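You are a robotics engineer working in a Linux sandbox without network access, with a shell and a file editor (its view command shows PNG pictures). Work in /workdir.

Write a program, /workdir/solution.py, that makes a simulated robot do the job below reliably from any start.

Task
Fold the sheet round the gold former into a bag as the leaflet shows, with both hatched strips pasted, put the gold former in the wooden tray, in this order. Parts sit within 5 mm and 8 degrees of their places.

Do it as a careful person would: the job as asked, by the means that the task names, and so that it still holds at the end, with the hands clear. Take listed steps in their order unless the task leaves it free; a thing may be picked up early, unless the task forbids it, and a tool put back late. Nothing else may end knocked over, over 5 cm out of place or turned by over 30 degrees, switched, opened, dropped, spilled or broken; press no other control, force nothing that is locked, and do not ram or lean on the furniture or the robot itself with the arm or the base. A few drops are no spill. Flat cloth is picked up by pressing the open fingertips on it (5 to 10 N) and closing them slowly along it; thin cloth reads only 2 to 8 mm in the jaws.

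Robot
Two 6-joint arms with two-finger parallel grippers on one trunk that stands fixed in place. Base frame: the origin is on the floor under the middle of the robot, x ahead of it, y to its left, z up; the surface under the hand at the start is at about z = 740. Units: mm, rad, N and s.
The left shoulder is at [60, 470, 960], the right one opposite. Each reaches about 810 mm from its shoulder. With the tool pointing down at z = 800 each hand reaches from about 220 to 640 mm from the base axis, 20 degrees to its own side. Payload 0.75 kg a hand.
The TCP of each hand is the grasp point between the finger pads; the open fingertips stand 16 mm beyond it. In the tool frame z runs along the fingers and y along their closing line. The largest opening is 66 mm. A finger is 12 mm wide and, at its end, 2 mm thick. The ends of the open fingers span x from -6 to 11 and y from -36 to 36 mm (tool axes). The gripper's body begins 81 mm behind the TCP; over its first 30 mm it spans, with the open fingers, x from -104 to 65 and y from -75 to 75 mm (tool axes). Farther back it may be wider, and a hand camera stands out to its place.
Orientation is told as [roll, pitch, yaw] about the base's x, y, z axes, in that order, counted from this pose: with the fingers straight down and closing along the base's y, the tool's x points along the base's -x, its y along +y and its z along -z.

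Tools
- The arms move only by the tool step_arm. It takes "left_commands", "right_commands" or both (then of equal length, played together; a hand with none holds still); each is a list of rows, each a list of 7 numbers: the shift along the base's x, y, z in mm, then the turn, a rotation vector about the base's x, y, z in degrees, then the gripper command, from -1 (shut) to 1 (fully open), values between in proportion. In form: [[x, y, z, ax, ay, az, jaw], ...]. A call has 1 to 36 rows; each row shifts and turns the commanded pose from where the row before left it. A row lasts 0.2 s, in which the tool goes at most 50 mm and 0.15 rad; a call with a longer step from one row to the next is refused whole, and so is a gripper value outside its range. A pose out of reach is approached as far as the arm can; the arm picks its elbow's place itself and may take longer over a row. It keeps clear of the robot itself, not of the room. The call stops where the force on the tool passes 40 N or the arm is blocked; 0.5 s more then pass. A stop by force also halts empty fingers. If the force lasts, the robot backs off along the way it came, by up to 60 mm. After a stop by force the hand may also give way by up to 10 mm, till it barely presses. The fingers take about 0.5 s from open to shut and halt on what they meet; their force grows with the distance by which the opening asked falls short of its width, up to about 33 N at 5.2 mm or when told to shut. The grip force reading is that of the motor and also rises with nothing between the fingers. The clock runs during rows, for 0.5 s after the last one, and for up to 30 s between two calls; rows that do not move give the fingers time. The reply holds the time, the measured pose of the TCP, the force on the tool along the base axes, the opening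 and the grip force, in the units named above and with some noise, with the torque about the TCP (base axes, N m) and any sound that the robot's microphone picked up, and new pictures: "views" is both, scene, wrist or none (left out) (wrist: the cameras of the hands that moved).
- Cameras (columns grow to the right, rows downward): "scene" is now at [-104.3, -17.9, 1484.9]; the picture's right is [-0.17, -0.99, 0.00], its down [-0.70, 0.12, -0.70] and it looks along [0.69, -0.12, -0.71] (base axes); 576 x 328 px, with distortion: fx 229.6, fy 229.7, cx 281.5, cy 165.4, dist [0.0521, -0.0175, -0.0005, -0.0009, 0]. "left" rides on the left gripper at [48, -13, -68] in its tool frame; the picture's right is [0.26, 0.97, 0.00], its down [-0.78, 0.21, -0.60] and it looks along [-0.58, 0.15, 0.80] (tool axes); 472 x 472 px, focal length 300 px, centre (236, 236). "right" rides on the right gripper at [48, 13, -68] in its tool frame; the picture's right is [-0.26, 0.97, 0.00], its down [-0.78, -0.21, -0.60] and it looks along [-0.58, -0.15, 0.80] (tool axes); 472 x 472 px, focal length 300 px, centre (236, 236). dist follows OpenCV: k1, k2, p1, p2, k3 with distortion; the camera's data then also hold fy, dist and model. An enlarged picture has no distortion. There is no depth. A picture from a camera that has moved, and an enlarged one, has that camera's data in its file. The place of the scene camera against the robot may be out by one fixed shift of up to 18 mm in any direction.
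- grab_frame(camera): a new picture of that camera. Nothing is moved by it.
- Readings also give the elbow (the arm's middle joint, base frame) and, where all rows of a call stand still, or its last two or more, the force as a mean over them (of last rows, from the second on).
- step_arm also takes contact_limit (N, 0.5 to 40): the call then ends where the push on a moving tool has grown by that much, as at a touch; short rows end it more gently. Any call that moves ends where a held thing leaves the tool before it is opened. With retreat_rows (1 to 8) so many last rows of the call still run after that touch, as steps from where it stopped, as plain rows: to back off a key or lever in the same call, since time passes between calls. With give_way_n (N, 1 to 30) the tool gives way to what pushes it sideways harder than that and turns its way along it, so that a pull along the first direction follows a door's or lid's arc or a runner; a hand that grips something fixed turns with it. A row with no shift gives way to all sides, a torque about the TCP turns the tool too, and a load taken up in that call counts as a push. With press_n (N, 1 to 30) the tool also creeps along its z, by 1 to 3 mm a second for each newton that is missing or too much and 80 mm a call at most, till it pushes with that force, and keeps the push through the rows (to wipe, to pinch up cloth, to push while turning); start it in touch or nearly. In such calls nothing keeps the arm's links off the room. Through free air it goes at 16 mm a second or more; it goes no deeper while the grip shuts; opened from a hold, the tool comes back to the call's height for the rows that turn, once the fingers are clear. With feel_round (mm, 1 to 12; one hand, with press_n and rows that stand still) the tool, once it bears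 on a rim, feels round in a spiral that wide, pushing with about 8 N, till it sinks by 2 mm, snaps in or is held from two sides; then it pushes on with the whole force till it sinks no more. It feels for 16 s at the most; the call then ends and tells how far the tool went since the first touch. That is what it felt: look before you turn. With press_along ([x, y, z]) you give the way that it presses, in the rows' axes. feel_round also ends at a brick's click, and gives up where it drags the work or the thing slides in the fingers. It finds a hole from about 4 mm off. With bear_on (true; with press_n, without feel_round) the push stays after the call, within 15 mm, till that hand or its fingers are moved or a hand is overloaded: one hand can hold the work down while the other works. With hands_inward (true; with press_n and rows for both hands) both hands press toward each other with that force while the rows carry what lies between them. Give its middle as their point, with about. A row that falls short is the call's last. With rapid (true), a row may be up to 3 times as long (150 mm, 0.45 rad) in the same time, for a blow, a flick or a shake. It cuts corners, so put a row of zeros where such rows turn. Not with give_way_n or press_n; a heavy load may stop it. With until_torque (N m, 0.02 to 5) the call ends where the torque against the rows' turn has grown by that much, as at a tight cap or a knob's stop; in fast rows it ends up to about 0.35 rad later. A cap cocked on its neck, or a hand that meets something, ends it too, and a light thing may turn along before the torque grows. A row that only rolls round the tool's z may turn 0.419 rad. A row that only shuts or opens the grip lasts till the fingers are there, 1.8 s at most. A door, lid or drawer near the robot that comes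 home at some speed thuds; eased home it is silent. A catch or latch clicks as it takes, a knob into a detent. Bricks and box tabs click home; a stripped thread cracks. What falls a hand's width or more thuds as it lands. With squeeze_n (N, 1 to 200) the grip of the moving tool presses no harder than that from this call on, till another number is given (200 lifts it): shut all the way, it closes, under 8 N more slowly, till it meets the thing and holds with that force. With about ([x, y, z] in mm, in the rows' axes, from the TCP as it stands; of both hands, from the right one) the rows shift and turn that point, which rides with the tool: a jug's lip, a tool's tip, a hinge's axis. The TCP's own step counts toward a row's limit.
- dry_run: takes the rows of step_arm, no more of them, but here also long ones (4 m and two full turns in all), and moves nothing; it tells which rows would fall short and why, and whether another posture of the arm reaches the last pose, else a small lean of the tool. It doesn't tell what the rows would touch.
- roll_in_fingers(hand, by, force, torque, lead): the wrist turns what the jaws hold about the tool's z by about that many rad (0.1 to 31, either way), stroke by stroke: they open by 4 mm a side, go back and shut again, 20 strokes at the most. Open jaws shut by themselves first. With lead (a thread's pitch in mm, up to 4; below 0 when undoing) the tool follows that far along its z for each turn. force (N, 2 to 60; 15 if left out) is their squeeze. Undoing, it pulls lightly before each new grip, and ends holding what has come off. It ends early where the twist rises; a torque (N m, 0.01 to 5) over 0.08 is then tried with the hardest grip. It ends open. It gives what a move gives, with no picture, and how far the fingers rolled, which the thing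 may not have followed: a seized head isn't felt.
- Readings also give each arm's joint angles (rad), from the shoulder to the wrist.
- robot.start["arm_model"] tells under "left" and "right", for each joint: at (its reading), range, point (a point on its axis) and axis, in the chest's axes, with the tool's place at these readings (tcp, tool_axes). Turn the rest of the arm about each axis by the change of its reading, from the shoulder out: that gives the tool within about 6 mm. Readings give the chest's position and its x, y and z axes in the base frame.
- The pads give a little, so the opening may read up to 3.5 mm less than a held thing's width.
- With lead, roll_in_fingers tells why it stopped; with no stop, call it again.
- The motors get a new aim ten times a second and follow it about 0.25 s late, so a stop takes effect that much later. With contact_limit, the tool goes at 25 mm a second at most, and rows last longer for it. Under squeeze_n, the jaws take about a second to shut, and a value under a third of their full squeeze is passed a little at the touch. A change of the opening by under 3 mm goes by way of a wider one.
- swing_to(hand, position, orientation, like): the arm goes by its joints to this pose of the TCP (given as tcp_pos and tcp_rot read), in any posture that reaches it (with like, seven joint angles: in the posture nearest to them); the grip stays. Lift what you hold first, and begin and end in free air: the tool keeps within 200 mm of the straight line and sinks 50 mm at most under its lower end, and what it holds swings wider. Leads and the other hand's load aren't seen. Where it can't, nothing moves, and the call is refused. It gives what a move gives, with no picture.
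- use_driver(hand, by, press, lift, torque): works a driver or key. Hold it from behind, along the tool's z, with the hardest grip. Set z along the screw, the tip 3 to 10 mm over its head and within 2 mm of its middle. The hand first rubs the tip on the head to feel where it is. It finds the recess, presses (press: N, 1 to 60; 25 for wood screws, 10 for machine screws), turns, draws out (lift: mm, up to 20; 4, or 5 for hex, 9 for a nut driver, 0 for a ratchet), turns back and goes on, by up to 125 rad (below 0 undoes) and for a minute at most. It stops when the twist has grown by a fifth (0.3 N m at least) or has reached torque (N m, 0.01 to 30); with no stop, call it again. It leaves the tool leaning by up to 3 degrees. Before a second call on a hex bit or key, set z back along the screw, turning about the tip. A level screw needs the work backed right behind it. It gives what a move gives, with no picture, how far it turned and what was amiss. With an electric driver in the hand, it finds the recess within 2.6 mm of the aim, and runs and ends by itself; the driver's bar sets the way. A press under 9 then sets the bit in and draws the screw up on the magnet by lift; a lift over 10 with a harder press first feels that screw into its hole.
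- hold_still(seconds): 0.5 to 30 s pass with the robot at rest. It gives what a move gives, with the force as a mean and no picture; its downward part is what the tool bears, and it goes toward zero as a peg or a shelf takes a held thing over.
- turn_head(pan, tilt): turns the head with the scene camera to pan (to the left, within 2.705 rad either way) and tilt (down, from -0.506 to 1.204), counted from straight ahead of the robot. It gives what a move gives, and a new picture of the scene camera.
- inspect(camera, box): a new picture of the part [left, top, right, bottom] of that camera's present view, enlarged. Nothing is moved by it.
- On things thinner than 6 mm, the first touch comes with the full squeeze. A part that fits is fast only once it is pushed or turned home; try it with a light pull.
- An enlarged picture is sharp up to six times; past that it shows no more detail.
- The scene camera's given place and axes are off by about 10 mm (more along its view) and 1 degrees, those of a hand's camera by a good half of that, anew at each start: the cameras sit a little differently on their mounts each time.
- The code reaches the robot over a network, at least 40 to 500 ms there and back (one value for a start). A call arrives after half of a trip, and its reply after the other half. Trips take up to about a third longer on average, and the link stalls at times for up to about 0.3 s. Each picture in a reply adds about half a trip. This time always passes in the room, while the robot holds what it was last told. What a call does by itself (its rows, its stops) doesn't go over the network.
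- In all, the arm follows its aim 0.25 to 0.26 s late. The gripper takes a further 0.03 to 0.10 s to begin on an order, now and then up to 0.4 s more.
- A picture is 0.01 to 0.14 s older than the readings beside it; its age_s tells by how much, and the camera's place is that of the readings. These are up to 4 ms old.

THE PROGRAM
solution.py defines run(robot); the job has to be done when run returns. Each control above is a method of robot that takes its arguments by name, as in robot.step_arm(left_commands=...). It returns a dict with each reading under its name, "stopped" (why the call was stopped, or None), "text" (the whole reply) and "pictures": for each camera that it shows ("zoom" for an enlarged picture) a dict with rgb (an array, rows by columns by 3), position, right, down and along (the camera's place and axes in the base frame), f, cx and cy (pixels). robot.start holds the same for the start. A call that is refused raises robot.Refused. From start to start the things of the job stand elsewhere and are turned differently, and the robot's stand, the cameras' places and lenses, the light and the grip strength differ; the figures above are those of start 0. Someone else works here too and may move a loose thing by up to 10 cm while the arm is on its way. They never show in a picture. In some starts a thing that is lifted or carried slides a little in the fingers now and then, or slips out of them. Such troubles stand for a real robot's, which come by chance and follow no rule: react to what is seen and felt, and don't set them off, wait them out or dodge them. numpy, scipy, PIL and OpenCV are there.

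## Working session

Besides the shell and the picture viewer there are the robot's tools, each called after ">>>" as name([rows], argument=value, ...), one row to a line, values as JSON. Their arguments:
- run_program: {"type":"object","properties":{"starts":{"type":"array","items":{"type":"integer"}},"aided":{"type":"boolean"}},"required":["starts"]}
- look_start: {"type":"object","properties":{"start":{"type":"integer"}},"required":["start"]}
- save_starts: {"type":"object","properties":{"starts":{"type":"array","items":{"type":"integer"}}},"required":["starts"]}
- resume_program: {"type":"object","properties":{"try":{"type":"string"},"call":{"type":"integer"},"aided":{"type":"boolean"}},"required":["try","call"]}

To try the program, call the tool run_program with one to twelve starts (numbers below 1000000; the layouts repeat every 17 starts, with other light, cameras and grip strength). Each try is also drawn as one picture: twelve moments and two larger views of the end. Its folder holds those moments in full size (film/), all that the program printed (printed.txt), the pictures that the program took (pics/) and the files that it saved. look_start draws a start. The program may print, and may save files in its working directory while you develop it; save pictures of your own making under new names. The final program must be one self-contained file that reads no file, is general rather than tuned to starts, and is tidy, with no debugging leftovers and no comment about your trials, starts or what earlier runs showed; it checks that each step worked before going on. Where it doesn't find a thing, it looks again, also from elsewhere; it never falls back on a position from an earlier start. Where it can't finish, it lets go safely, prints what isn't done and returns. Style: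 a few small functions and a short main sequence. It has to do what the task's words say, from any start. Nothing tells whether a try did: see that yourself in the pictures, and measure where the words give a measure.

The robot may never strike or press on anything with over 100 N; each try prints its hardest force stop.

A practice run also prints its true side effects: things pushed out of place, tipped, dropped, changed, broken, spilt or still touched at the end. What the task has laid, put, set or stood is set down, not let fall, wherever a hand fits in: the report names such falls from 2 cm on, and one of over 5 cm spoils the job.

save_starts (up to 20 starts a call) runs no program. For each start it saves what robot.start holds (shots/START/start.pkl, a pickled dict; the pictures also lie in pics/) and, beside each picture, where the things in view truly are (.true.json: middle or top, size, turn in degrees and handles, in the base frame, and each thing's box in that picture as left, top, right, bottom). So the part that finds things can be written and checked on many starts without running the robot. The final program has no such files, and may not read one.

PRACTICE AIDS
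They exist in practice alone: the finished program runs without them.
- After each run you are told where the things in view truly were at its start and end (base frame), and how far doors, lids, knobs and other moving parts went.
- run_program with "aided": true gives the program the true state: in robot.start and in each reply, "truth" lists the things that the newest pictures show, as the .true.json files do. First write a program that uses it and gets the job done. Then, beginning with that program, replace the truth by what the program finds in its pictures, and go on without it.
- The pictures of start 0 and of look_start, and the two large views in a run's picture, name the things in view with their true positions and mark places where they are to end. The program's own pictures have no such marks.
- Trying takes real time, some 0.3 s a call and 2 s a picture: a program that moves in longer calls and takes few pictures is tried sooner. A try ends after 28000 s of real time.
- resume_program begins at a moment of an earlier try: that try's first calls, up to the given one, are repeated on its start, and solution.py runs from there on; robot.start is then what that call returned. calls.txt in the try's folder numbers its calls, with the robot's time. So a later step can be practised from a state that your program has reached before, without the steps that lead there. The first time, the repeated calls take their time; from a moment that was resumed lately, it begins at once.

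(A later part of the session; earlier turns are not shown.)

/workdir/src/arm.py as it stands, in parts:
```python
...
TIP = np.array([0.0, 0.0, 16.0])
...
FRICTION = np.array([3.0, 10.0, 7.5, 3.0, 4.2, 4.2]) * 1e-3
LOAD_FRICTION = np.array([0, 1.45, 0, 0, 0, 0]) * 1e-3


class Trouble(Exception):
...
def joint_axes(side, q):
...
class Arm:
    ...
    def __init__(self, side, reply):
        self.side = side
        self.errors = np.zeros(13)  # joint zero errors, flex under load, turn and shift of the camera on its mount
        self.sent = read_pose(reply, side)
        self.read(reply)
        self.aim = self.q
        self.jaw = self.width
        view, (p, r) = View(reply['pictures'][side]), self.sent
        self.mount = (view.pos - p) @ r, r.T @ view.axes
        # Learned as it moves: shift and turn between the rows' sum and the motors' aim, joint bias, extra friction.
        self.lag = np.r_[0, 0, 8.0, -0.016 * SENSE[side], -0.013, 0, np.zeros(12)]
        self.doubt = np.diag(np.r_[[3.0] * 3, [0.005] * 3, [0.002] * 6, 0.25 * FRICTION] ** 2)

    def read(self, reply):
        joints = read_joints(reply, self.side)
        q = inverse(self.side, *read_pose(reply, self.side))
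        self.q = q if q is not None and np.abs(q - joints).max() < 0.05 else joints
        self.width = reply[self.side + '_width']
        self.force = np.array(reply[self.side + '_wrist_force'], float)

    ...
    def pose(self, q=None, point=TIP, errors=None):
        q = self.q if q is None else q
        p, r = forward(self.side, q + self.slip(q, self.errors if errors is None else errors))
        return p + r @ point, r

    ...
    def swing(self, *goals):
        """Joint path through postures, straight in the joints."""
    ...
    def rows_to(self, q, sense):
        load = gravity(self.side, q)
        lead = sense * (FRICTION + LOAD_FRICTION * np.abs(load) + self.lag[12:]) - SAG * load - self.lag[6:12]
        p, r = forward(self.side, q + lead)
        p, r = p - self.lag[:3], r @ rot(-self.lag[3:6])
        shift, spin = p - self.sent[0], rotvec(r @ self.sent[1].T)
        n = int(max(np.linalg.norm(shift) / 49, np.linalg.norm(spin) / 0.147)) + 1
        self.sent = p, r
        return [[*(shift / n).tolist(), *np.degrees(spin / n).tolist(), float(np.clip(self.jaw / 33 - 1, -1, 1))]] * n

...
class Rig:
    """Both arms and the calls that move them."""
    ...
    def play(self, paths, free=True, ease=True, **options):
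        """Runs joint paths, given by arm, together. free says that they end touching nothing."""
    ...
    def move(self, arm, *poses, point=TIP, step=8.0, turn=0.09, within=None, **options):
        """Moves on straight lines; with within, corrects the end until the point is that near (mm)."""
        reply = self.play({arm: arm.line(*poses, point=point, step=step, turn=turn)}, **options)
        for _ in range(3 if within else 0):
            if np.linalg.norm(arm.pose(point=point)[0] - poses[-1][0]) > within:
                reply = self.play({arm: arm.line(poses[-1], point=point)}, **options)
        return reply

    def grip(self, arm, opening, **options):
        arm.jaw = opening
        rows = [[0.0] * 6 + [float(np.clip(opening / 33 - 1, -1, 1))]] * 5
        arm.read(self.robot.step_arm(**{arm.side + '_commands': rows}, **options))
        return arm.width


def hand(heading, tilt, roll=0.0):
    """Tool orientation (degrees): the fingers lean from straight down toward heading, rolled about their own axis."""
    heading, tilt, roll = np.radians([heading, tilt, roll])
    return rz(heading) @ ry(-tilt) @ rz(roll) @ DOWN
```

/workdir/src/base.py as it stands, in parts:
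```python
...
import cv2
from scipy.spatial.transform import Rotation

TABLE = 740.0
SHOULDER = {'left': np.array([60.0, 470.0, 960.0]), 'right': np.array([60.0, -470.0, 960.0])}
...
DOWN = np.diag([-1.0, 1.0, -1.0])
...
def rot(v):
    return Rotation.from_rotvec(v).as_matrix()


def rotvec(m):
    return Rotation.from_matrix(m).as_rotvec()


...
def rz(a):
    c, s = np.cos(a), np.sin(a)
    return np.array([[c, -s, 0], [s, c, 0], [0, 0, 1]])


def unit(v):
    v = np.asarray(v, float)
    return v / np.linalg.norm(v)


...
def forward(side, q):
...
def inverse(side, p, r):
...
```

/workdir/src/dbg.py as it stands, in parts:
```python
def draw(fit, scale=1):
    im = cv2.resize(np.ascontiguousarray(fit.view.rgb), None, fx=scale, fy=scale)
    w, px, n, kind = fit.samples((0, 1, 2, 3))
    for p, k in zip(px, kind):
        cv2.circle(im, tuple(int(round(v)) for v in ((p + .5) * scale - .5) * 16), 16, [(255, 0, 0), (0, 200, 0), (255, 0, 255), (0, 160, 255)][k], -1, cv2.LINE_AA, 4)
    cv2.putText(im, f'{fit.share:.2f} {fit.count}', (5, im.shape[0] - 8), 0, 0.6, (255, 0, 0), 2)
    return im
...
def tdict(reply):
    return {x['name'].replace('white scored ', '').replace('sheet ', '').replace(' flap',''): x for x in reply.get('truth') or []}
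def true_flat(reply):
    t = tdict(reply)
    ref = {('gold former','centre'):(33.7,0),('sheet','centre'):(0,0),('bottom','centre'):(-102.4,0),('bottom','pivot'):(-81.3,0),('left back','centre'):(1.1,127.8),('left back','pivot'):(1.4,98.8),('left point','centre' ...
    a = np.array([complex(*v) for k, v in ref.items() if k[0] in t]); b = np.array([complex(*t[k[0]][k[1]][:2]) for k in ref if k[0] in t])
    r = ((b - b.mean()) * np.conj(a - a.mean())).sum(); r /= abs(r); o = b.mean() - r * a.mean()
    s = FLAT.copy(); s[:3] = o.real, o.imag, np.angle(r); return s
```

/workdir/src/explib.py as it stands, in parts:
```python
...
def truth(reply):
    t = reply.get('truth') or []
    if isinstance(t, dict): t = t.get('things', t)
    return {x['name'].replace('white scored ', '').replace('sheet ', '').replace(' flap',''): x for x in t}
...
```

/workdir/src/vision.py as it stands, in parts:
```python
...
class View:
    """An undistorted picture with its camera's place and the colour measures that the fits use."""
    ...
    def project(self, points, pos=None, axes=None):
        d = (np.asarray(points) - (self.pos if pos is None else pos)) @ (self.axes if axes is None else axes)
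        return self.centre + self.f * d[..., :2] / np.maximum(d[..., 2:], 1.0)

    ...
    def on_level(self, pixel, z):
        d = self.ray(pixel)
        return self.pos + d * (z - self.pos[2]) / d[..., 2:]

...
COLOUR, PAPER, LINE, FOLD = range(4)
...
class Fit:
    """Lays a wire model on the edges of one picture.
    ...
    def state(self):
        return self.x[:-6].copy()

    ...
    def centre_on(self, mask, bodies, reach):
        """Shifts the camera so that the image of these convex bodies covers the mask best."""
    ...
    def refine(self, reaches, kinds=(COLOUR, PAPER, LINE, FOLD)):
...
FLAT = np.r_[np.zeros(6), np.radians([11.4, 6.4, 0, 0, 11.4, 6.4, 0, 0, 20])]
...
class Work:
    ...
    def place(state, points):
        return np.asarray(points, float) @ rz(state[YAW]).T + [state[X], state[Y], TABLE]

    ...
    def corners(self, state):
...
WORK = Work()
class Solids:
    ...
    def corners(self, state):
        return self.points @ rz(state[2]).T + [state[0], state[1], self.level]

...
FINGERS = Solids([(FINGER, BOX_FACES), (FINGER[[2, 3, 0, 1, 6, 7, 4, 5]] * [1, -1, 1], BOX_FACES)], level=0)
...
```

```bash
cd /workdir && cat > src/survey.py <<'EOF'


# ---------------------------------------------------------------- finding things, and tying cameras and arms together

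class Eye:
    """The scene camera, turned to the table once. It gives enlarged pictures round a place."""

    def __init__(self, robot):
        self.robot = robot
        self.picture = robot.turn_head(pan=0.2, tilt=0.9)['pictures']['scene']
        self.whole = View(self.picture)
        self.errors = np.zeros(6)

    def camera(self, _, errors):
        return self.whole.pos + errors[3:], rot(errors[:3]) @ self.whole.axes

    def look(self, place, width):
        whole, (pos, axes) = self.whole, self.camera(None, self.errors)
        n = (whole.project(place, pos, axes) - whole.centre) / whole.f
        k1, k2 = self.picture.get('dist', (0, 0))[:2]
        size = np.array(whole.light.shape[::-1])
        half = size / 2 * np.clip(width * whole.f / ((place - pos) @ axes[:, 2]) / size[0], 1 / 6, 1)
        middle = np.clip(whole.centre + whole.f * n * (1 + k1 * (n @ n) + k2 * (n @ n) ** 2), half, size - half)
        reply = self.robot.inspect(camera='scene', box=[int(k) for k in np.r_[middle - half, middle + half]])
        view = View(reply['pictures']['zoom'])
        view.pos, view.axes = pos, axes
        return view


def silhouette(view, bodies):
    shape = np.zeros(view.light.shape, np.uint8)
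    for body in bodies:
        cv2.fillConvexPoly(shape, cv2.convexHull(np.round(view.project(body)).astype(np.int32)), 1)
    return shape


def locate(view, mask, bodies, yaws):
    """How well (0 to 1) the image of convex bodies standing on the table can cover a patch of the mask, and where."""
    mask = cv2.morphologyEx(mask.astype(np.uint8), cv2.MORPH_OPEN, np.ones((2, 2)))
    mask = cv2.morphologyEx(mask, cv2.MORPH_CLOSE, np.ones((3, 3)))
    count, labels, stats, middles = cv2.connectedComponentsWithStats(mask)
    level, best = TABLE + np.vstack(bodies)[:, 2].mean(), (0.0, None)
    for k in range(1, count):
        target = view.on_level(middles[k], level)
        if stats[k, cv2.CC_STAT_AREA] < 150 or not (200 < target[0] < 720 and -520 < target[1] < 680):
            continue
        patch = labels == k
        for yaw in yaws:
            turned = [b @ rz(yaw).T for b in bodies]
            origin = target - np.vstack(turned).mean(0)
            m = cv2.moments(silhouette(view, [b + origin for b in turned]))
            origin += target - view.on_level(np.array([m['m10'], m['m01']]) / m['m00'], level)
            shape = silhouette(view, [b + origin for b in turned]) > 0
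            score = np.count_nonzero(shape & patch) / np.count_nonzero(shape | patch)
            if score > best[0]:
                best = score, np.array([origin[0], origin[1], yaw])
    return best


class Survey:
    """Finds the errors of arms and cameras from sightings of the work, which lies still at each of its stations."""
    ARM = np.r_[0.03, 0.03, 0.03, 0.045, 0.05, 0.08, 0.0015, [0.008] * 3, [7.0] * 3]
    EYE = np.r_[[0.015] * 3, [12.0] * 3]
    STATION = np.array([50, 50, 0.2])
    NOISE = np.r_[[0.0015] * 3, [0.3] * 3]

    def __init__(self, rig, eye):
        self.parts = {rig.left: np.arange(13), rig.right: np.arange(13, 26), eye: np.arange(26, 32)}
        self.spread = np.r_[self.ARM, self.ARM, self.EYE]
        self.prior, self.x = np.zeros(32), np.zeros(32)
        self.sightings = []

    @property
    def station(self):
        return self.x[-3:].copy()

    def new_station(self, state):
        self.prior, self.x = np.r_[self.prior, state[:3]], np.r_[self.x, state[:3]]
        self.spread = np.r_[self.spread, self.STATION]

    def add(self, carrier, q, fit):
        """Takes in a fit of the work, or of the fingers, that had only the camera free."""
        (pos, axes), state, pivot, of_work = fit.camera(), fit.state, fit.pivot, fit.model is WORK
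        doubt = np.linalg.inv(fit.information[-6:, -6:] + 1e-6 * np.eye(6)) + np.diag(self.NOISE ** 2)
        weight = np.linalg.cholesky(np.linalg.inv(doubt)).T

        def miss(x):
            p, r = carrier.camera(q, x[:-3])
            if of_work:
                turn = rz(state[YAW] - x[-1])
                p, r = turn @ (p - [x[-3], x[-2], 0]) + [state[X], state[Y], 0], turn @ r
            turn = axes @ r.T
            return weight @ np.r_[rotvec(turn), pos + turn @ (pivot - p) - pivot]
        self.sightings.append((np.r_[self.parts[carrier], np.arange(-3, 0) + len(self.x)], miss))
        self.solve()

    def solve(self):
        for _ in range(3):
            matrix, pull = np.eye(len(self.x)), (self.prior - self.x) / self.spread
            for used, miss in self.sightings:
                m = miss(self.x[used])
                slope = np.array([miss(self.x[used] + s) - m for s in np.diag(1e-3 * self.spread[used])]) * 1e3
                trust = 1 / (1 + m @ m / 20)
                matrix[np.ix_(used, used)] += trust * slope @ slope.T
                pull[used] -= trust * slope @ m
            self.x += np.linalg.solve(matrix, pull) * self.spread
        for carrier, used in self.parts.items():
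            carrier.errors = self.x[used]


def sight_work(view, state, turn, shift, pivot=None):
    """Fits the camera to the work at a known state, from a rough start if need be."""
    fits = [Fit(view, WORK, state, 0, turn, shift, pivot).refine((16, 8), (COLOUR,)).refine((8, 5, 3))]
    for reaches in ((12, 6), (40, 20, 10)):
        if fits[-1].share < 0.8:
            fit = Fit(view, WORK, state, 0, turn, shift, pivot).centre_on(view.gold, [WORK.corners(state)[:8]], 80)
            fits.append(fit.refine(reaches, (COLOUR,)).refine((12, 6, 4, 3)))
    return max(fits, key=lambda f: f.share)


def sight_fingers(arm, pictures):
    """Fits the hand camera to the open fingers, which stay sharp in the mean of several pictures."""
    view = View(dict(pictures[0], rgb=np.mean([p['rgb'] for p in pictures], 0).astype(np.uint8)))
    view.pos, view.axes = arm.camera(None, arm.errors)
    view.tint, view.dark = -0.7 * np.exp(view.light), np.zeros_like(view.dark)
    fits = [Fit(view, FINGERS, np.zeros(3), 0, 0.004, 6, np.zeros(3)).refine(reaches)
            for reaches in ((45, 20, 10, 5), (16, 8, 5))]
    return max(fits, key=lambda f: f.count)
EOF
cat > mk.sh <<'EOF'
#!/bin/bash
cd /workdir; cat src/base.py src/arm.py src/vision.py src/survey.py src/dbg.py "$@" > solution.py
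EOF
cat > t.py <<'EOF'
import pickle,time,types
for f in ('base','arm','vision','survey','dbg'): exec(open(f'src/{f}.py').read())
np.set_printoptions(precision=1,suppress=True,linewidth=200)
full=pickle.load(open('calfit.pkl','rb')); ims=[]
for s in (5,8):
    start,sc,data,log=pickle.load(open(f'runs/010_start{s}/cal.pkl','rb'))
    class R:
        def turn_head(s,**k): return start
    R.start=start; rig=Rig(R()); eye=Eye(R()); sv=Survey(rig,eye)
    v=View(sc[0]['pictures']['zoom']); t=time.time(); sco,p=locate(v,v.gold,[WORK.FORMER[:8]-[7.7,0,0]],np.radians(np.arange(0,180,5)))
    fits=[]
    for yaw in (p[2],p[2]-np.pi):
        st=FLAT.copy(); st[:3]=p[0]-7.7*np.cos(yaw),p[1]-7.7*np.sin(yaw),yaw; fits.append(Fit(v,WORK,st,np.r_[10,10,.1,np.zeros(12)]).refine((6,),(COLOUR,)).refine((5,3)))
    st=max(fits,key=lambda f:f.share).state; print(sco,[f.share for f in fits],st[:3]-true_flat(start)[:3],time.time()-t)
    sv.new_station(st); sv.add(eye,None,sight_work(View(sc[1]['pictures']['zoom']),st,.02,15))
    for arm in (rig.left,rig.right):
        D=[r for h,k,r in data if h==arm.side]; t=time.time()
        for n,r in enumerate(D[:8]):
            arm.read(r); v=View(r['pictures'][arm.side]); v.pos,v.axes=arm.camera(arm.q,arm.errors); st[:3]=sv.station
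            f=sight_work(v,st,.06,10,arm.pose()[0]); print(round(f.share,2),end=' ')
            if f.share>.65: sv.add(arm,arm.q,f)
        print(time.time()-t)
        print(arm.side,np.degrees(arm.errors[:10])*np.r_[[1]*6,10,1,1,1],arm.errors[10:])
        f=sight_fingers(arm,[r['pictures'][arm.side] for r in D[:8]]); print('fingers',f.share,np.degrees(f.x[-6:-3]),f.x[-3:]); sv.add(arm,None,f); ims.append(draw(f))
    print('station',(sv.station-true_flat(start)[:3])*[1,1,57])
    tf=true_flat(start); T=rz(sv.station[2]-tf[2])
    for arm in (rig.left,rig.right):
        E=[]
        for d in full[s]:
            if d[0]==arm.side and d[10]>.7:
                q=inverse(d[0],d[2],d[3]); p,r=arm.camera(q,arm.errors); tip=arm.pose(q)[0]
                E.append(T@(d[6]+d[7]@r.T@(tip-p)-[*tf[:2],0])+[*sv.station[:2],0]-tip)
        E=np.array(E); print(arm.side,'held-out',E[8:].mean(0),E[8:].std(0),abs(E[8:]).max(0))
EOF
python t.py
```

```text
0.9063149148317408 [np.float64(0.783641160949868), np.float64(0.3988919667590028)] [11.3 22.  -0. ] 0.12305355072021484
0.9 0.55 0.84 0.9 0.89 0.73 0.89 0.8 1.5804386138916016
left [ 0.  -0.1  0.1  0.  -2.5  0.1  0.   0.3  0.4  0. ] [12.  -5.4 -9. ]
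fingers 0.7191780821917808 [ 0.  0. -0.] [-0.1  0.1  0.4]
0.93 0.98 0.98 0.89 0.92 0.98 0.88 0.93 2.2777769565582275
right [ 1.2  0.4 -0.3 -2.6 -3.   6.5 -0.2 -0.1 -0.2  0.1] [-7.3 -2.6  7.5]
fingers 0.8760330578512396 [-0.  -0.   0.1] [ 0.6  0.2 -0. ]
station [9.8 0.9 0.2]
left held-out [ 0.4 -1.1  0.6] [1.7 0.8 1.1] [3.1 2.2 2. ]
right held-out [-0.1 -0.9  0.5] [0.6 0.9 0.7] [0.8 2.9 2. ]
0.9151423149905124 [np.float64(0.36712328767123287), np.float64(0.7427652733118971)] [18.6  4.4 -0. ] 0.06413769721984863
0.91 0.76 0.83 0.8 0.82 0.75 0.83 0.85 1.4012267589569092
left [ 0.5 -0.2  0.2 -0.4  0.9  3.9  0.2  0.   0.3 -0. ] [-0.5 -4.6 -1.8]
fingers 0.8217054263565892 [ 0.  -0.  -0.1] [ 0.1 -0.3 -0.2]
0.82 0.75 0.77 0.82 0.76 0.96 0.59 0.79 3.1588757038116455
right [ 0.3 -0.6  0.1  0.9 -0.8 -4.2  0.5  0.   0.  -0. ] [13.3  3.  -7. ]
fingers 0.7664233576642335 [ 0.  0. -0.] [-0.3 -0.2  0.3]
station [-4.   2.6  0.5]
left held-out [0.4 0.4 0.3] [1.4 1.  1. ] [2.7 2.2 2.7]
right held-out [0.5 0.1 0.6] [1.  0.4 0.8] [2.8 0.8 2. ]
```

```bash
cd /workdir && python - <<'EOF'
s=open('src/survey.py').read()
a=s.index("    def add(self, carrier, q, fit):"); b=s.index("        for carrier, used in self.parts.items():")
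s=s[:a]+'''    def add(self, carrier, q, fit):
        """Takes in a fit of the work, or of the fingers, that had only the camera free."""
        doubt = np.linalg.inv(fit.information[-6:, -6:] + 1e-6 * np.eye(6)) + np.diag(self.NOISE ** 2)
        weight = np.linalg.cholesky(np.linalg.inv(doubt)).T
        used = np.r_[self.parts[carrier], np.arange(-3, 0) + len(self.x)]
        state = fit.state if fit.model is WORK else None
        self.sightings.append((used, partial(self.miss, carrier, q, state, *fit.camera(), fit.pivot, weight)))
        self.solve()

    @staticmethod
    def miss(carrier, q, state, pos, axes, pivot, weight, x):
        p, r = carrier.camera(q, x[:-3])
        if state is not None:
            turn = rz(state[YAW] - x[-1])
            p, r = turn @ (p - [x[-3], x[-2], 0]) + [state[X], state[Y], 0], turn @ r
        turn = axes @ r.T
        return weight @ np.r_[rotvec(turn), pos + turn @ (pivot - p) - pivot]

    def solve(self):
        for _ in range(2):
            matrix, pull = np.eye(len(self.x)), (self.prior - self.x) / self.spread
            for used, miss in self.sightings:
                m = miss(self.x[used])
                slope = np.array([miss(self.x[used] + s) - m for s in np.diag(1e-3 * self.spread[used])]) * 1e3
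                trust = 1 / (1 + m @ m / 20)
                matrix[np.ix_(used, used)] += trust * slope @ slope.T
                pull[used] -= trust * slope @ m
            self.x += np.linalg.solve(matrix, pull) * self.spread
'''+s[b:]
open('src/survey.py','w').write(s)
s=open('src/base.py').read()
s="from functools import partial\n\nimport cv2\nimport numpy as np\n"+s[s.index("from scipy"):]
open('src/base.py','w').write(s)
EOF
cat >> src/dbg.py <<'EOF'
import pickle, io
np.set_printoptions(precision=1, suppress=True, linewidth=220)
class Spy:
    def __init__(s, robot): s.r = robot; s.n = 0; s.start = robot.start; s.Refused = robot.Refused; s.last = robot.start; s.t = robot.start.get('time', 0); s.truth = tdict(robot.start)
    def __getattr__(s, k):
        f = getattr(s.r, k)
        def g(**kw):
            s.n += 1; r = f(**kw); s.last = r; s.t = r.get('time', s.t); s.truth.update(tdict(r)); return r
        return g
class _P(pickle.Pickler):
    def persistent_id(s, o):
        if isinstance(o, Spy): return 'robot'
        if o is Survey.miss: return 'Survey.miss'
        if isinstance(o, type) and globals().get(o.__name__) is o and o.__module__ == Spy.__module__: return o.__name__
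def keep(job, name):
    job.robot.hold_still(seconds=0.5)
    with open(f'{name}.pkl', 'wb') as f: _P(f).dump((job.robot.n, job))
    print('KEPT', name, 'call', job.robot.n, 't', job.robot.t)
def restore(robot, blob):
    spy = Spy(robot); u = pickle.Unpickler(io.BytesIO(blob) if isinstance(blob, bytes) else open(blob, 'rb'))
    u.persistent_load = lambda k: spy if k == 'robot' else eval(k)
    spy.n, job = u.load(); return job
def tell(job, tag='', w=400, at=None):
    v = job.eye.look(WORK.place(job.work, [0, 0, 25] if at is None else at), w); t = job.robot.truth
    print(tag, f't={job.robot.t:.0f}', ' '.join(f"{''.join(w[0] for w in k.split()).upper()}={t[k]['now']:.0f}" for k in ('left side','left back','right side','right back','left tuck','right tuck','left point','right point','bottom') if k in t),
          *[f"| {k[-6:]} {t[k]['centre']} {t[k]['yaw']+90} t{t[k]['tilt']}" for k in ('sheet', 'gold former') if k in t], f'(call {job.robot.n})')
    return v
EOF
cat > exp/e9.py <<'EOF'
def bearing(arm, place):
    d = place - SHOULDER[arm.side]
    return np.degrees(np.arctan2(d[1], d[0]))
def viewpoints(arm, target, count):
    options = []
    for a, tilt, roll, far in np.random.default_rng(0).uniform([-50, 0, -95, 190], [50, 58, 95, 300], (800, 4)):
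        r = hand(bearing(arm, target) + a, tilt, roll)
        tip = target - r @ (arm.mount[1] @ unit([0, -0.3, 1]) * far + arm.mount[0] - TIP)
        q = arm.solve(tip, r, margin=0.15)
        if q is not None and tip[2] > (920 if (tip - 120 * r[:, 2])[1] > 280 else 850) and 290 < tip[0] < 520:
            options.append(q)
    options = np.array(options) ; w = np.array([2, 2, 2, 1, 1.5, 0.7])
    chosen = [options.mean(0)]
    for _ in range(count):
        chosen.append(options[np.linalg.norm((options[:, None] - chosen) * w, axis=2).min(1).argmax()])
    return sorted(chosen[1:], key=lambda q: q[5])
class Job:
    def __init__(s, robot):
        s.robot = robot; s.rig = Rig(robot); s.L, s.R = s.rig.left, s.rig.right
        s.park(s.L, s.R); s.eye = Eye(robot); s.survey = Survey(s.rig, s.eye)
    def park(s, *arms):
        s.rig.play({a: a.swing(a.solve(np.array([330, SHOULDER[a.side][1], 1070.]), DOWN)) for a in arms})
    def find(s):
        v = s.eye.look(np.array([400, 110, 750.]), 1250)
        sco, p = locate(v, v.gold, [WORK.FORMER[:8] - [7.7, 0, 0]], np.radians(np.arange(0, 180, 5)))
        v = s.eye.look(np.array([p[0], p[1], 760]), 560); fits = []
        for yaw in (p[2], p[2] - np.pi):
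            st = FLAT.copy(); st[:3] = p[0] - 7.7 * np.cos(yaw), p[1] - 7.7 * np.sin(yaw), yaw
            fits.append(Fit(v, WORK, st, np.r_[10, 10, .1, np.zeros(12)]).refine((10, 6), (COLOUR,)).refine((5, 3)))
        s.work = max(fits, key=lambda f: f.share).state; print('found', sco, [f.share for f in fits], s.work[:3] * [1, 1, 57.3]); return v
    def calibrate(s, *todo):
        v = s.find(); sv = s.survey; sv.new_station(s.work); sv.add(s.eye, None, sight_work(v, s.work, .02, 15))
        for arm, n in todo:
            pics = []
            for q in viewpoints(arm, WORK.place(s.work, [0, 0, 35]), n):
                pics.append(s.rig.play({arm: arm.swing(q)}, views='wrist')['pictures'][arm.side])
                v = View(pics[-1]); v.pos, v.axes = arm.camera(arm.q, arm.errors); s.work[:3] = sv.station
                f = sight_work(v, s.work, .06, 10, arm.pose()[0]); print(round(f.share, 2), f.x[-3:], end=' ')
                if f.share > .65: sv.add(arm, arm.q, f)
            f = sight_fingers(arm, pics); print('fingers', f.share, f.x[-3:])
            if f.share > .6: sv.add(arm, None, f)
            s.park(arm)
        s.work[:3] = sv.station; print('station', s.work[:3] * [1, 1, 57.3])
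    def W(s, *p): return WORK.place(s.work, p)
    def H(s, h, t, r=0): return rz(s.work[YAW]) @ hand(h, t, r)
    def goto(s, arm, p, r, point=TIP): return s.rig.play({arm: arm.swing(arm.solve(p, r, point))})
EOF
cat > exp/r.py <<'EOF'
def run(robot):
    j = Job(Spy(robot)); g = j.rig; L = j.L
    j.calibrate((L, 7)); keep(j, 'cal')
    j.goto(L, j.W(122, 0, 150), j.H(0, 0)); g.move(L, (j.W(122, 0, 60), j.H(0, 0))); g.move(L, (j.W(122, 0, 12), j.H(0, 0)), views='wrist')
    print('width', g.grip(L, 0)); tell(j, 'gripped', 560)
    for x, y, yaw in ((352, 180, 2), (370, 120, 2), (370, 120, 40), (370, 120, -30), (390, 110, 0)):
        j.work[:3] = x, y, np.radians(yaw)
        g.move(L, (j.W(0, 0, 12), j.H(0, 0)), point=TIP + [122, 0, 0], step=6, turn=0.05, free=False); print(L.pose()[0] - j.W(122, 0, 12), L.force); tell(j, f'{x,y,yaw}', 560)
    g.grip(L, 66); g.move(L, (j.W(122, 0, 100), j.H(0, 0))); j.park(L)
    j.calibrate((j.R, 8), (L, 4)); tell(j); keep(j, 'posed')
EOF
./mk.sh exp/e9.py exp/r.py
```

```text
(no output)
```

>>> run_program(starts=[0], aided=true)

```text
start 0: the program ran to its end; ended at 214 s after 58 calls; force stops 0; side effects: none; picture: runs/013_start0/film.png
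truly, at the start (base frame, mm): white scored sheet middle [352.0, 237.0, 740.0], turned -88.0 degrees; gold former middle [386.0, 238.0, 765.0], turned -88.0 degrees; tray top [466.0, -188.0, 745.0], turned -100.0 degrees; white scored sheet right point flap middle [262.0, 106.0, 759.0], turned to -0.0 degrees (shut 90.0, open 0.0); white scored sheet right back flap middle [358.0, 108.0, 760.0], turned to 6.4 degrees (shut 90.0, open 0.0); paste bottle middle [430.0, 430.0, 821.0], turned -90.0 degrees; white scored sheet right tuck flap middle [263.0, 158.0, 746.0], turned to -0.0 degrees (shut 90.0, open 0.0); white scored sheet right side flap middle [357.0, 162.0, 746.0], turned to 11.4 degrees (shut 90.0, open 0.0); white scored sheet left back flap middle [348.0, 365.0, 760.0], turned to 6.4 degrees (shut 90.0, open 0.0); white scored sheet left point flap middle [251.0, 359.0, 759.0], turned to -0.0 degrees (shut 90.0, open 0.0); white scored sheet left side flap middle [351.0, 311.0, 745.0], turned to 11.4 degrees (shut 90.0, open 0.0); white scored sheet left tuck flap middle [257.0, 307.0, 745.0], turned to -0.0 degrees (shut 90.0, open 0.0); white scored sheet bottom flap middle [250.0, 233.0, 748.0], turned to 19.9 degrees (shut 90.0, open 0.0); wooden tray middle [466.0, -188.0, 750.0], turned -100.0 degrees
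truly, at the end (base frame, mm): white scored sheet middle [379.0, 147.0, 740.0], turned -93.0 degrees; gold former middle [425.0, 106.0, 765.0], turned -90.0 degrees; tray top [466.0, -188.0, 745.0], turned -100.0 degrees; paste bottle middle [430.0, 430.0, 821.0], turned -90.0 degrees; white scored sheet left point flap middle [290.0, 278.0, 761.0], turned to -0.0 degrees (shut 90.0, open 0.0); white scored sheet left back flap middle [387.0, 275.0, 761.0], turned to 6.4 degrees (shut 90.0, open 0.0)
truly, parts that move: white scored sheet right point flap turns from 90 (shut) to 0 (open) degrees: -0 at the start, -0 to -0 on the way, -0 at the end; white scored sheet right back flap turns from 90 (shut) to 0 (open) degrees: 6.4 at the start, 6.4 to 6.4 on the way, 6.4 at the end; white scored sheet right tuck flap turns from 90 (shut) to 0 (open) degrees: -0 at the start, -0 to 0.1 on the way, 0.1 at the end; white scored sheet right side flap turns from 90 (shut) to 0 (open) degrees: 11.4 at the start, 0 to 11.5 on the way, 0 at the end; white scored sheet left back flap turns from 90 (shut) to 0 (open) degrees: 6.4 at the start, 6.4 to 6.4 on the way, 6.4 at the end; white scored sheet left point flap turns from 90 (shut) to 0 (open) degrees: -0 at the start, -0 to -0 on the way, -0 at the end; white scored sheet left side flap turns from 90 (shut) to 0 (open) degrees: 11.4 at the start, 11.4 to 12.8 on the way, 12.7 at the end; white scored sheet left tuck flap turns from 90 (shut) to 0 (open) degrees: -0 at the start, -0 to -0 on the way, -0 at the end
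found 0.8574262335730226 [np.float64(0.8009367681498829), np.float64(0.4005235602094241)] [363.3 221.8   2.6]
0.71 [11.9  0.5  4.5] 0.69 [8.  4.2 8.2] 0.71 [-0.3 -1.  -0.3] 0.78 [ 1.9 -1.   2.2] 0.79 [-0.6  0.6  0.3] 0.88 [-0.3 -1.5 -0. ] 0.85 [0.8 1.2 1.5] fingers 0.7291666666666666 [ 0.1 -0.1 -1. ]
station [348.  239.6   2.9]
KEPT cal call 14 t 59.2
width 27.5
gripped t=72 LS=12 LB=6 RS=12 RB=6 LT=-0 RT=-0 LP=-0 RP=-0 B=20 | sheet [352.0, 237.0, 740.0] 3.0 t0 | former [386.0, 239.0, 766.0] 3.0 t0 (call 19)
[0.7 1.2 1.4] [-9.   7.6 -1.3]
(352, 180, 2) t=76 LS=13 LB=6 RS=1 RB=6 LT=-0 RT=0 LP=-0 RP=-0 B=20 | sheet [354.0, 216.0, 741.0] 2.0 t0 | former [390.0, 179.0, 766.0] 2.0 t0 (call 21)
[1.  2.4 1.1] [-7.   6.6 -2.2]
(370, 120, 2) t=79 LS=13 LB=6 RS=0 RB=6 LT=-0 RT=0 LP=-0 RP=-0 B=20 | sheet [374.0, 165.0, 741.0] -1.0 t0 | former [407.0, 120.0, 766.0] 2.0 t0 (call 23)
[ 0.4 -0.3  1.2] [-6.7  4.6  0. ]
(370, 120, 40) t=83 LS=13 LB=6 RS=1 RB=6 LT=-0 RT=0 LP=-0 RP=-0 B=20 | sheet [345.0, 155.0, 741.0] 34.0 t0 | former [399.0, 138.0, 766.0] 39.0 t0 (call 25)
[1.  1.2 1.2] [ 8.8 -9.5 -1.3]
(370, 120, -30) t=90 LS=13 LB=6 RS=0 RB=6 LT=-0 RT=0 LP=-0 RP=-0 B=20 | sheet [380.0, 155.0, 741.0] -25.0 t0 | former [402.0, 101.0, 765.0] -30.0 t0 (call 27)
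[-0.4 -0.5  1. ] [-7.   5.6 -2.5]
(390, 110, 0) t=93 LS=13 LB=6 RS=0 RB=6 LT=-0 RT=0 LP=-0 RP=-0 B=20 | sheet [379.0, 147.0, 741.0] -3.0 t0 | former [425.0, 106.0, 765.0] 0.0 t0 (call 29)
found 0.9055366045657308 [np.float64(0.21908893709327548), np.float64(0.19395465994962216)] [389.6 108.4   0.3]
0.35 [ -2.4 -11.6  -2.5] 0.3 [ 7.2 -8.6  6.8] 0.29 [-2.  -7.1  1.3] 0.35 [ -2.2 -14.   -3.7] 0.29 [-4.1 -3.6  4.4] 0.45 [ 3.7 -8.  -9.2] 0.35 [8.5 4.2 9.3] 0.28 [ 3.8  2.6 10.5] fingers 0.781021897810219 [ 5.   8.8 -3.1]
0.37 [ 0.8 -1.4  3.4] 0.0 [0. 0. 0.] 0.31 [ 4.5  1.5 -2.7] 0.29 [-3.   3.8  8.8] fingers 0.7412587412587412 [ 0.1 -0.  -0.2]
station [390.5 109.1   0.3]
 t=213 LS=13 LB=6 RS=0 RB=6 LT=-0 RT=0 LP=-0 RP=-0 B=20 | sheet [379.0, 147.0, 740.0] -3.0 t0 | former [425.0, 106.0, 765.0] 0.0 t0 (call 57)
KEPT posed call 58 t 214.1
```

```bash
cd /workdir && tail -5 runs/013_start0/calls.txt | cut -c1-200; sed -n 12,16p runs/013_start0/calls.txt | cut -c1-200; ls runs/013_start0; cat > exp/r.py <<'EOF'
def run(robot):
    j = restore(robot, '/workdir/runs/013_start0/cal.pkl'); g = j.rig; L = j.L
    j.goto(L, j.W(116, 0, 150), j.H(0, 0)); g.move(L, (j.W(116, 0, 60), j.H(0, 0))); g.move(L, (j.W(116, 0, 16), j.H(0, 0)))
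    print('width', g.grip(L, 0)); tell(j, 'gripped', 560)
    for x, y, yaw in ((348, 240, 3), (352, 180, 2), (400, 180, 2), (370, 120, 2), (370, 120, 40), (370, 120, -30), (390, 110, 0)):
        j.work[:3] = x, y, np.radians(yaw)
        g.move(L, (j.W(0, 0, 16 - 6), j.H(0, 2)), point=TIP + [116, 0, 0], step=6, turn=0.05, free=False); print(L.pose()[0] - j.W(116, 0, 16), L.force); tell(j, f'{x,y,yaw}', 560)
    g.grip(L, 66); g.move(L, (j.W(122, 0, 100), j.H(0, 0))); tell(j)
EOF
./mk.sh exp/e9.py exp/r.py
```

```text
54 199.7 s step_arm
55 205.9 s step_arm
56 212.9 s step_arm
57 213.0 s inspect
58 214.1 s hold_still
12 53.7 s step_arm
13 58.1 s step_arm
14 59.2 s hold_still
15 64.4 s step_arm
16 68.0 s step_arm
cal.pkl
calls.txt
film
film.png
pics
posed.pkl
printed.txt
solution.py
```

>>> resume_program(try="013_start0", call=14, aided=true)

```text
start 0: the program ran to its end; ended at 104 s after 22 calls; force stops 0; side effects: none; picture: runs/014_start0/film.png
truly, at the start (base frame, mm): white scored sheet middle [352.0, 237.0, 740.0], turned -88.0 degrees; gold former middle [386.0, 238.0, 765.0], turned -88.0 degrees; tray top [466.0, -188.0, 745.0], turned -100.0 degrees; white scored sheet right point flap middle [262.0, 106.0, 759.0], turned to -0.0 degrees (shut 90.0, open 0.0); white scored sheet right back flap middle [358.0, 108.0, 760.0], turned to 6.4 degrees (shut 90.0, open 0.0); paste bottle middle [430.0, 430.0, 821.0], turned -90.0 degrees; white scored sheet right tuck flap middle [263.0, 158.0, 746.0], turned to -0.0 degrees (shut 90.0, open 0.0); white scored sheet right side flap middle [357.0, 162.0, 746.0], turned to 11.4 degrees (shut 90.0, open 0.0); white scored sheet left back flap middle [348.0, 365.0, 760.0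], turned to 6.4 degrees (shut 90.0, open 0.0); white scored sheet left point flap middle [251.0, 359.0, 759.0], turned to -0.0 degrees (shut 90.0, open 0.0); white scored sheet left side flap middle [351.0, 311.0, 745.0], turned to 11.4 degrees (shut 90.0, open 0.0); white scored sheet left tuck flap middle [257.0, 307.0, 745.0], turned to -0.0 degrees (shut 90.0, open 0.0); white scored sheet bottom flap middle [250.0, 233.0, 748.0], turned to 19.9 degrees (shut 90.0, open 0.0); wooden tray middle [466.0, -188.0, 750.0], turned -100.0 degrees
truly, at the end (base frame, mm): white scored sheet middle [373.0, 146.0, 740.0], turned -85.0 degrees; gold former middle [425.0, 106.0, 765.0], turned -91.0 degrees; tray top [466.0, -188.0, 745.0], turned -100.0 degrees; white scored sheet right side flap middle [382.0, 70.0, 740.0], turned to 0.0 degrees (shut 90.0, open 0.0); white scored sheet right back flap middle [387.0, 15.0, 743.0], turned to 5.4 degrees (shut 90.0, open 0.0); white scored sheet left side flap middle [367.0, 220.0, 746.0], turned to 13.2 degrees (shut 90.0, open 0.0); white scored sheet left back flap middle [362.0, 272.0, 762.0], turned to 6.4 degrees (shut 90.0, open 0.0); leaflet middle [763.0, 179.0, 873.0], turned -92.0 degrees; white scored sheet right tuck flap middle [288.0, 61.0, 741.0], turned to 0.1 degrees (shut 90.0, open 0.0); white scored sheet bottom flap middle [271.0, 136.0, 748.0], turned to 19.9 degrees (shut 90.0, open 0.0); white scored sheet right point flap middle [290.0, 7.0, 743.0], turned to -0.0 degrees (shut 90.0, open 0.0); white scored sheet left tuck flap middle [274.0, 211.0, 746.0], turned to -0.0 degrees (shut 90.0, open 0.0); white scored sheet left point flap middle [266.0, 261.0, 761.0], turned to -0.0 degrees (shut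 90.0, open 0.0); wooden tray middle [466.0, -188.0, 750.0], turned -100.0 degrees; paste bottle middle [430.0, 430.0, 821.0], turned -90.0 degrees; finished printed bag middle [810.0, -180.0, 820.0], turned -98.0 degrees
truly, parts that move: white scored sheet right point flap turns from 90 (shut) to 0 (open) degrees: -0 at the start, -0 to -0 on the way, -0 at the end; white scored sheet right back flap turns from 90 (shut) to 0 (open) degrees: 6.4 at the start, 5.1 to 6.4 on the way, 5.4 at the end; white scored sheet right tuck flap turns from 90 (shut) to 0 (open) degrees: -0 at the start, -0 to 0.1 on the way, 0.1 at the end; white scored sheet right side flap turns from 90 (shut) to 0 (open) degrees: 11.4 at the start, 0 to 11.4 on the way, 0 at the end; white scored sheet left back flap turns from 90 (shut) to 0 (open) degrees: 6.4 at the start, 6.4 to 6.4 on the way, 6.4 at the end; white scored sheet left point flap turns from 90 (shut) to 0 (open) degrees: -0 at the start, -0 to -0 on the way, -0 at the end; white scored sheet left side flap turns from 90 (shut) to 0 (open) degrees: 11.4 at the start, 11.4 to 13.2 on the way, 13.2 at the end; white scored sheet left tuck flap turns from 90 (shut) to 0 (open) degrees: -0 at the start, -0 to -0 on the way, -0 at the end
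width 27.5
gripped t=72 LS=11 LB=6 RS=11 RB=6 LT=-0 RT=-0 LP=-0 RP=-0 B=20 | sheet [352.0, 237.0, 740.0] 2.0 t0 | former [386.0, 238.0, 765.0] 2.0 t0 (call 19)
[ 1.1  0.3 -0.1] [-0.9 -0.8  0.1]
(348, 240, 3) t=74 LS=11 LB=6 RS=11 RB=6 LT=-0 RT=-0 LP=-0 RP=-0 B=20 | sheet [352.0, 237.0, 740.0] 2.0 t0 | former [386.0, 238.0, 766.0] 2.0 t1 (call 21)
[ 2.6  1.7 -1.7] [ 4.1 -2.1 -2.5]
(352, 180, 2) t=77 LS=12 LB=6 RS=0 RB=6 LT=-0 RT=0 LP=-0 RP=-0 B=20 | sheet [352.0, 230.0, 741.0] 2.0 t1 | former [391.0, 179.0, 765.0] 1.0 t0 (call 23)
[ 0.2  0.3 -2. ] [ 0.9 -1.5 -2.3]
(400, 180, 2) t=80 LS=12 LB=6 RS=0 RB=6 LT=-0 RT=0 LP=-0 RP=-0 B=20 | sheet [393.0, 225.0, 741.0] 4.0 t0 | former [436.0, 177.0, 765.0] 2.0 t0 (call 25)
[ 1.9  1.5 -1.3] [ 1.7 -1.8 -2.3]
(370, 120, 2) t=84 LS=12 LB=6 RS=1 RB=6 LT=-0 RT=0 LP=-0 RP=-0 B=20 | sheet [366.0, 170.0, 741.0] 3.0 t0 | former [407.0, 119.0, 766.0] 1.0 t0 (call 27)
[ 0.6  0.7 -1.6] [-2.6  2.2 -2.8]
(370, 120, 40) t=88 LS=13 LB=6 RS=1 RB=5 LT=-0 RT=0 LP=-0 RP=-0 B=20 | sheet [336.0, 157.0, 741.0] 38.0 t0 | former [399.0, 138.0, 766.0] 39.0 t0 (call 29)
[ 0.2 -0.5 -1.9] [-8.8  9.2 -1.4]
(370, 120, -30) t=95 LS=13 LB=6 RS=0 RB=5 LT=-0 RT=0 LP=-0 RP=-0 B=20 | sheet [373.0, 159.0, 741.0] -20.0 t0 | former [400.0, 100.0, 765.0] -30.0 t0 (call 31)
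[ 0.3 -0.3  0.3] [-12.2   9.7  -2.1]
(390, 110, 0) t=98 LS=13 LB=6 RS=3 RB=6 LT=-0 RT=0 LP=-0 RP=-0 B=20 | sheet [373.0, 145.0, 740.0] 5.0 t0 | former [425.0, 106.0, 768.0] -1.0 t0 (call 33)
 t=104 LS=13 LB=6 RS=0 RB=5 LT=-0 RT=0 LP=-0 RP=-0 B=20 | sheet [373.0, 146.0, 740.0] 5.0 t0 | former [425.0, 106.0, 765.0] -1.0 t0 (call 36)
```

```bash
cd /workdir; python fr.py 2>&1 | grep kp | sed 's/.*sag/sag/'
```

```text
sag [  0.0   1.3   2.6  16.0   6.6  44.8] 1/kp [  1.0   3.4   2.7  -1.0  -1.2   2.4] rms [  2.8  15.6   4.0   4.4   5.1   5.0]
sag [  0.0   2.9   2.1  10.5   1.8  26.2] 1/kp [  0.9   6.7   2.0   2.8  -0.0  43.0] rms [  2.8  17.9   6.1   4.1   4.6   5.1]
sag [ -0.0   1.1   3.3  15.5  23.3  67.6] 1/kp [  1.8   8.5   2.6   0.6  -0.4  15.9] rms [  2.8  13.8   3.3   4.5   4.8   5.6]
sag [ -0.0   3.2   1.2  16.0   0.6 -41.8] 1/kp [  0.7   8.8   1.5   2.0   0.3  21.6] rms [  3.4  16.0   5.4   5.4   5.6   5.6]
sag [ -0.0   1.4   3.0  15.4   6.6  -0.1] 1/kp [  0.8   4.5   2.4   0.5  -0.5  32.9] rms [  3.2  16.2   5.7   4.5   4.9   5.4]
```

```bash
cd /workdir && cat >> src/dbg.py <<'EOF'
def jstate(arm, reply):
    at, ax = joint_axes(arm.side, arm.q); h = arm.side
    T = ax @ np.array(reply[h + '_wrist_torque']) + np.cross(ax, at[5] - at) @ np.array(reply[h + '_wrist_force']) * 1e-3
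    qc = inverse(h, arm.sent[0] + arm.lag[:3], arm.sent[1] @ rot(arm.lag[3:6]))
    return (arm.q - qc) * 1e3, T
EOF
cat > exp/r.py <<'EOF'
def run(robot):
    j = restore(robot, '/workdir/runs/013_start0/cal.pkl'); g = j.rig; L = j.L
    V=78
    j.goto(L, j.W(0, V, 170), j.H(-90, 0)); g.move(L, (j.W(0, V, 60), j.H(-90, 0))); g.move(L, (j.W(0, V, 10), j.H(-90, 0)))
    for z in (0,-5,-10,-20):
        r=g.move(L, (j.W(0, V, z), j.H(-90, 0)), step=3, free=False, ease=False); r=j.robot.hold_still(seconds=1); d,T=jstate(L,r); print(z, L.pose()[0]-j.W(0,V,0), L.force, d, T*10)
    tell(j, 'pressed', 560)
    for x, y, yaw in ((352, 180, 2), (400, 180, 2), (370, 120, 2), (370, 120, 40), (370, 120, -30), (390, 110, 0)):
        j.work[:3] = x, y, np.radians(yaw)
        r=g.move(L, (j.W(0, 0, -20), j.H(-90, 0)), point=TIP + [-V, 0, 0], step=6, turn=0.05, free=False, ease=False); d,T=jstate(L,r); print(L.pose()[0] - j.W(0, V, 0), L.force, d,T*10); tell(j, f'{x,y,yaw}', 560)
    g.move(L, (j.W(0, V, 100), j.H(-90, 0))); tell(j)
EOF
./mk.sh exp/e9.py exp/r.py
```

```text
(no output)
```

>>> resume_program(try="013_start0", call=14, aided=true)

```text
start 0: the program crashed; ended at 78 s after 8 calls; force stops 1, the hardest at 40 N; side effects: bg left side is still touched; picture: runs/015_start0/film.png
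truly, at the start (base frame, mm): white scored sheet middle [352.0, 237.0, 740.0], turned -88.0 degrees; gold former middle [386.0, 238.0, 765.0], turned -88.0 degrees; tray top [466.0, -188.0, 745.0], turned -100.0 degrees; white scored sheet right point flap middle [262.0, 106.0, 759.0], turned to -0.0 degrees (shut 90.0, open 0.0); white scored sheet right back flap middle [358.0, 108.0, 760.0], turned to 6.4 degrees (shut 90.0, open 0.0); paste bottle middle [430.0, 430.0, 821.0], turned -90.0 degrees; white scored sheet right tuck flap middle [263.0, 158.0, 746.0], turned to -0.0 degrees (shut 90.0, open 0.0); white scored sheet right side flap middle [357.0, 162.0, 746.0], turned to 11.4 degrees (shut 90.0, open 0.0); white scored sheet left back flap middle [348.0, 365.0, 760.0], turned to 6.4 degrees (shut 90.0, open 0.0); white scored sheet left point flap middle [251.0, 359.0, 759.0], turned to -0.0 degrees (shut 90.0, open 0.0); white scored sheet left side flap middle [351.0, 311.0, 745.0], turned to 11.4 degrees (shut 90.0, open 0.0); white scored sheet left tuck flap middle [257.0, 307.0, 745.0], turned to -0.0 degrees (shut 90.0, open 0.0); white scored sheet bottom flap middle [250.0, 233.0, 748.0], turned to 19.9 degrees (shut 90.0, open 0.0); wooden tray middle [466.0, -188.0, 750.0], turned -100.0 degrees
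truly, at the end (base frame, mm): white scored sheet middle [353.0, 236.0, 740.0], turned -88.0 degrees; gold former middle [386.0, 238.0, 765.0], turned -88.0 degrees; tray top [466.0, -188.0, 745.0], turned -100.0 degrees; white scored sheet left side flap middle [351.0, 311.0, 740.0], turned to -0.0 degrees (shut 90.0, open 0.0); white scored sheet left back flap middle [349.0, 366.0, 745.0], turned to 8.7 degrees (shut 90.0, open 0.0); white scored sheet left tuck flap middle [258.0, 308.0, 741.0], turned to 0.3 degrees (shut 90.0, open 0.0); white scored sheet left point flap middle [252.0, 361.0, 745.0], turned to -0.0 degrees (shut 90.0, open 0.0); white scored sheet bottom flap middle [250.0, 232.0, 748.0], turned to 19.9 degrees (shut 90.0, open 0.0); white scored sheet right side flap middle [357.0, 161.0, 746.0], turned to 11.4 degrees (shut 90.0, open 0.0); paste bottle middle [430.0, 430.0, 821.0], turned -90.0 degrees; white scored sheet right tuck flap middle [264.0, 158.0, 746.0], turned to -0.0 degrees (shut 90.0, open 0.0); white scored sheet right back flap middle [359.0, 107.0, 760.0], turned to 6.4 degrees (shut 90.0, open 0.0); white scored sheet right point flap middle [262.0, 105.0, 759.0], turned to -0.0 degrees (shut 90.0, open 0.0); leaflet middle [763.0, 179.0, 873.0], turned -92.0 degrees
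truly, parts that move: white scored sheet right point flap turns from 90 (shut) to 0 (open) degrees: -0 at the start, -0 to -0 on the way, -0 at the end; white scored sheet right back flap turns from 90 (shut) to 0 (open) degrees: 6.4 at the start, 6.4 to 6.4 on the way, 6.4 at the end; white scored sheet right tuck flap turns from 90 (shut) to 0 (open) degrees: -0 at the start, -0 to -0 on the way, -0 at the end; white scored sheet right side flap turns from 90 (shut) to 0 (open) degrees: 11.4 at the start, 11.4 to 11.4 on the way, 11.4 at the end; white scored sheet left back flap turns from 90 (shut) to 0 (open) degrees: 6.4 at the start, 6.4 to 8.8 on the way, 8.7 at the end; white scored sheet left point flap turns from 90 (shut) to 0 (open) degrees: -0 at the start, -0 to -0 on the way, -0 at the end; white scored sheet left side flap turns from 90 (shut) to 0 (open) degrees: 11.4 at the start, -0.1 to 11.4 on the way, -0 at the end; white scored sheet left tuck flap turns from 90 (shut) to 0 (open) degrees: -0 at the start, -0 to 0.3 on the way, 0.3 at the end
0 [0.5 1.2 1.1] [-7.   4.3 13. ] [ 1.4 -2.2 12.6 -4.4  1.7  7.5] [  3.  -23.7  23.4   2.2  21.6  -0.1]
-5 [0.9 1.1 0.8] [-9.7  6.9 27. ] [ -0.8 -16.7  12.5  -9.3  14.4   7.7] [ -4.3 -61.3  19.5   0.4  33.8  -0.8]
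Traceback (most recent call last):
  File "solution.py", line 821, in run
    r=g.move(L, (j.W(0, V, z), j.H(-90, 0)), step=3, free=False, ease=False); r=j.robot.hold_still(seconds=1); d,T=jstate(L,r); print(z, L.pose()[0]-j.W(0,V,0), L.force, d, T*10)
  File "solution.py", line 255, in move
    reply = self.play({arm: arm.line(*poses, point=point, step=step, turn=turn)}, **options)
  File "solution.py", line 246, in play
    raise Trouble(reply['stopped'])
<run_path>.Trouble: stopped in row 3 (left hand): the force on the tool passed its limit at 40 N (the readings are from after the stop); the commanded pose is now the measured one
```

```bash
cd /workdir && python - <<'EOF'
s=open('src/arm.py').read()
s=s.replace("LOAD_FRICTION = np.array([0, 1.45, 0, 0, 0, 0]) * 1e-3\n","LOAD_FRICTION = np.array([0, 1.45, 0, 0, 0, 0]) * 1e-3\nSOFTNESS = np.array([4, 3.85, 4, 11, 12, 40]) * 1e-3\n")
s=s.replace("""        self.jaw = self.width
        view,""","""        self.jaw = self.width
        self.push = np.zeros(3)  # the force (N) that the fingertips are to put on what they touch
        view,""")
s=s.replace("""        p, r = forward(self.side, q + lead)
""","""        at, axes = joint_axes(self.side, q)
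        p, r = forward(self.side, q + lead + SOFTNESS * (np.cross(axes, at[5] - at) @ self.push) / 1000)
""")
open('src/arm.py','w').write(s)
s=open('src/dbg.py').read()
s=s.replace("    spy.n, job = u.load(); return job","""    spy.n, job = u.load()
    for a in (job.rig.left, job.rig.right): a.__dict__.setdefault('push', np.zeros(3))
    return job""")
open('src/dbg.py','w').write(s)
EOF
cat > exp/r.py <<'EOF'
def run(robot):
    j = restore(robot, '/workdir/runs/013_start0/cal.pkl'); g = j.rig; L = j.L
    V=78
    j.goto(L, j.W(0, V, 170), j.H(-90, 0)); g.move(L, (j.W(0, V, 60), j.H(-90, 0))); g.move(L, (j.W(0, V, 10), j.H(-90, 0)))
    for f in (0,5,12):
        L.push=-f*Z
        r=g.move(L, (j.W(0, V, 1), j.H(-90, 0)), step=3, free=False, ease=False); r=j.robot.hold_still(seconds=1); d,T=jstate(L,r); print(f, L.pose()[0]-j.W(0,V,0), L.force, d)
    tell(j, 'pressed', 560)
    for x, y, yaw in ((352, 180, 2), (400, 180, 2), (370, 120, 2), (370, 120, 40), (370, 120, -30), (390, 110, 0)):
        j.work[:3] = x, y, np.radians(yaw)
        r=g.move(L, (j.W(0, 0, 1), j.H(-90, 0)), point=TIP + [-V, 0, 0], step=6, turn=0.05, free=False, ease=False); d,T=jstate(L,r); print(L.pose()[0] - j.W(0, V, 0), L.force, d); tell(j, f'{x,y,yaw}', 560)
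    L.push=0*Z; g.move(L, (j.W(0, V, 100), j.H(-90, 0))); tell(j)
EOF
./mk.sh exp/e9.py exp/r.py
```

```text
(no output)
```

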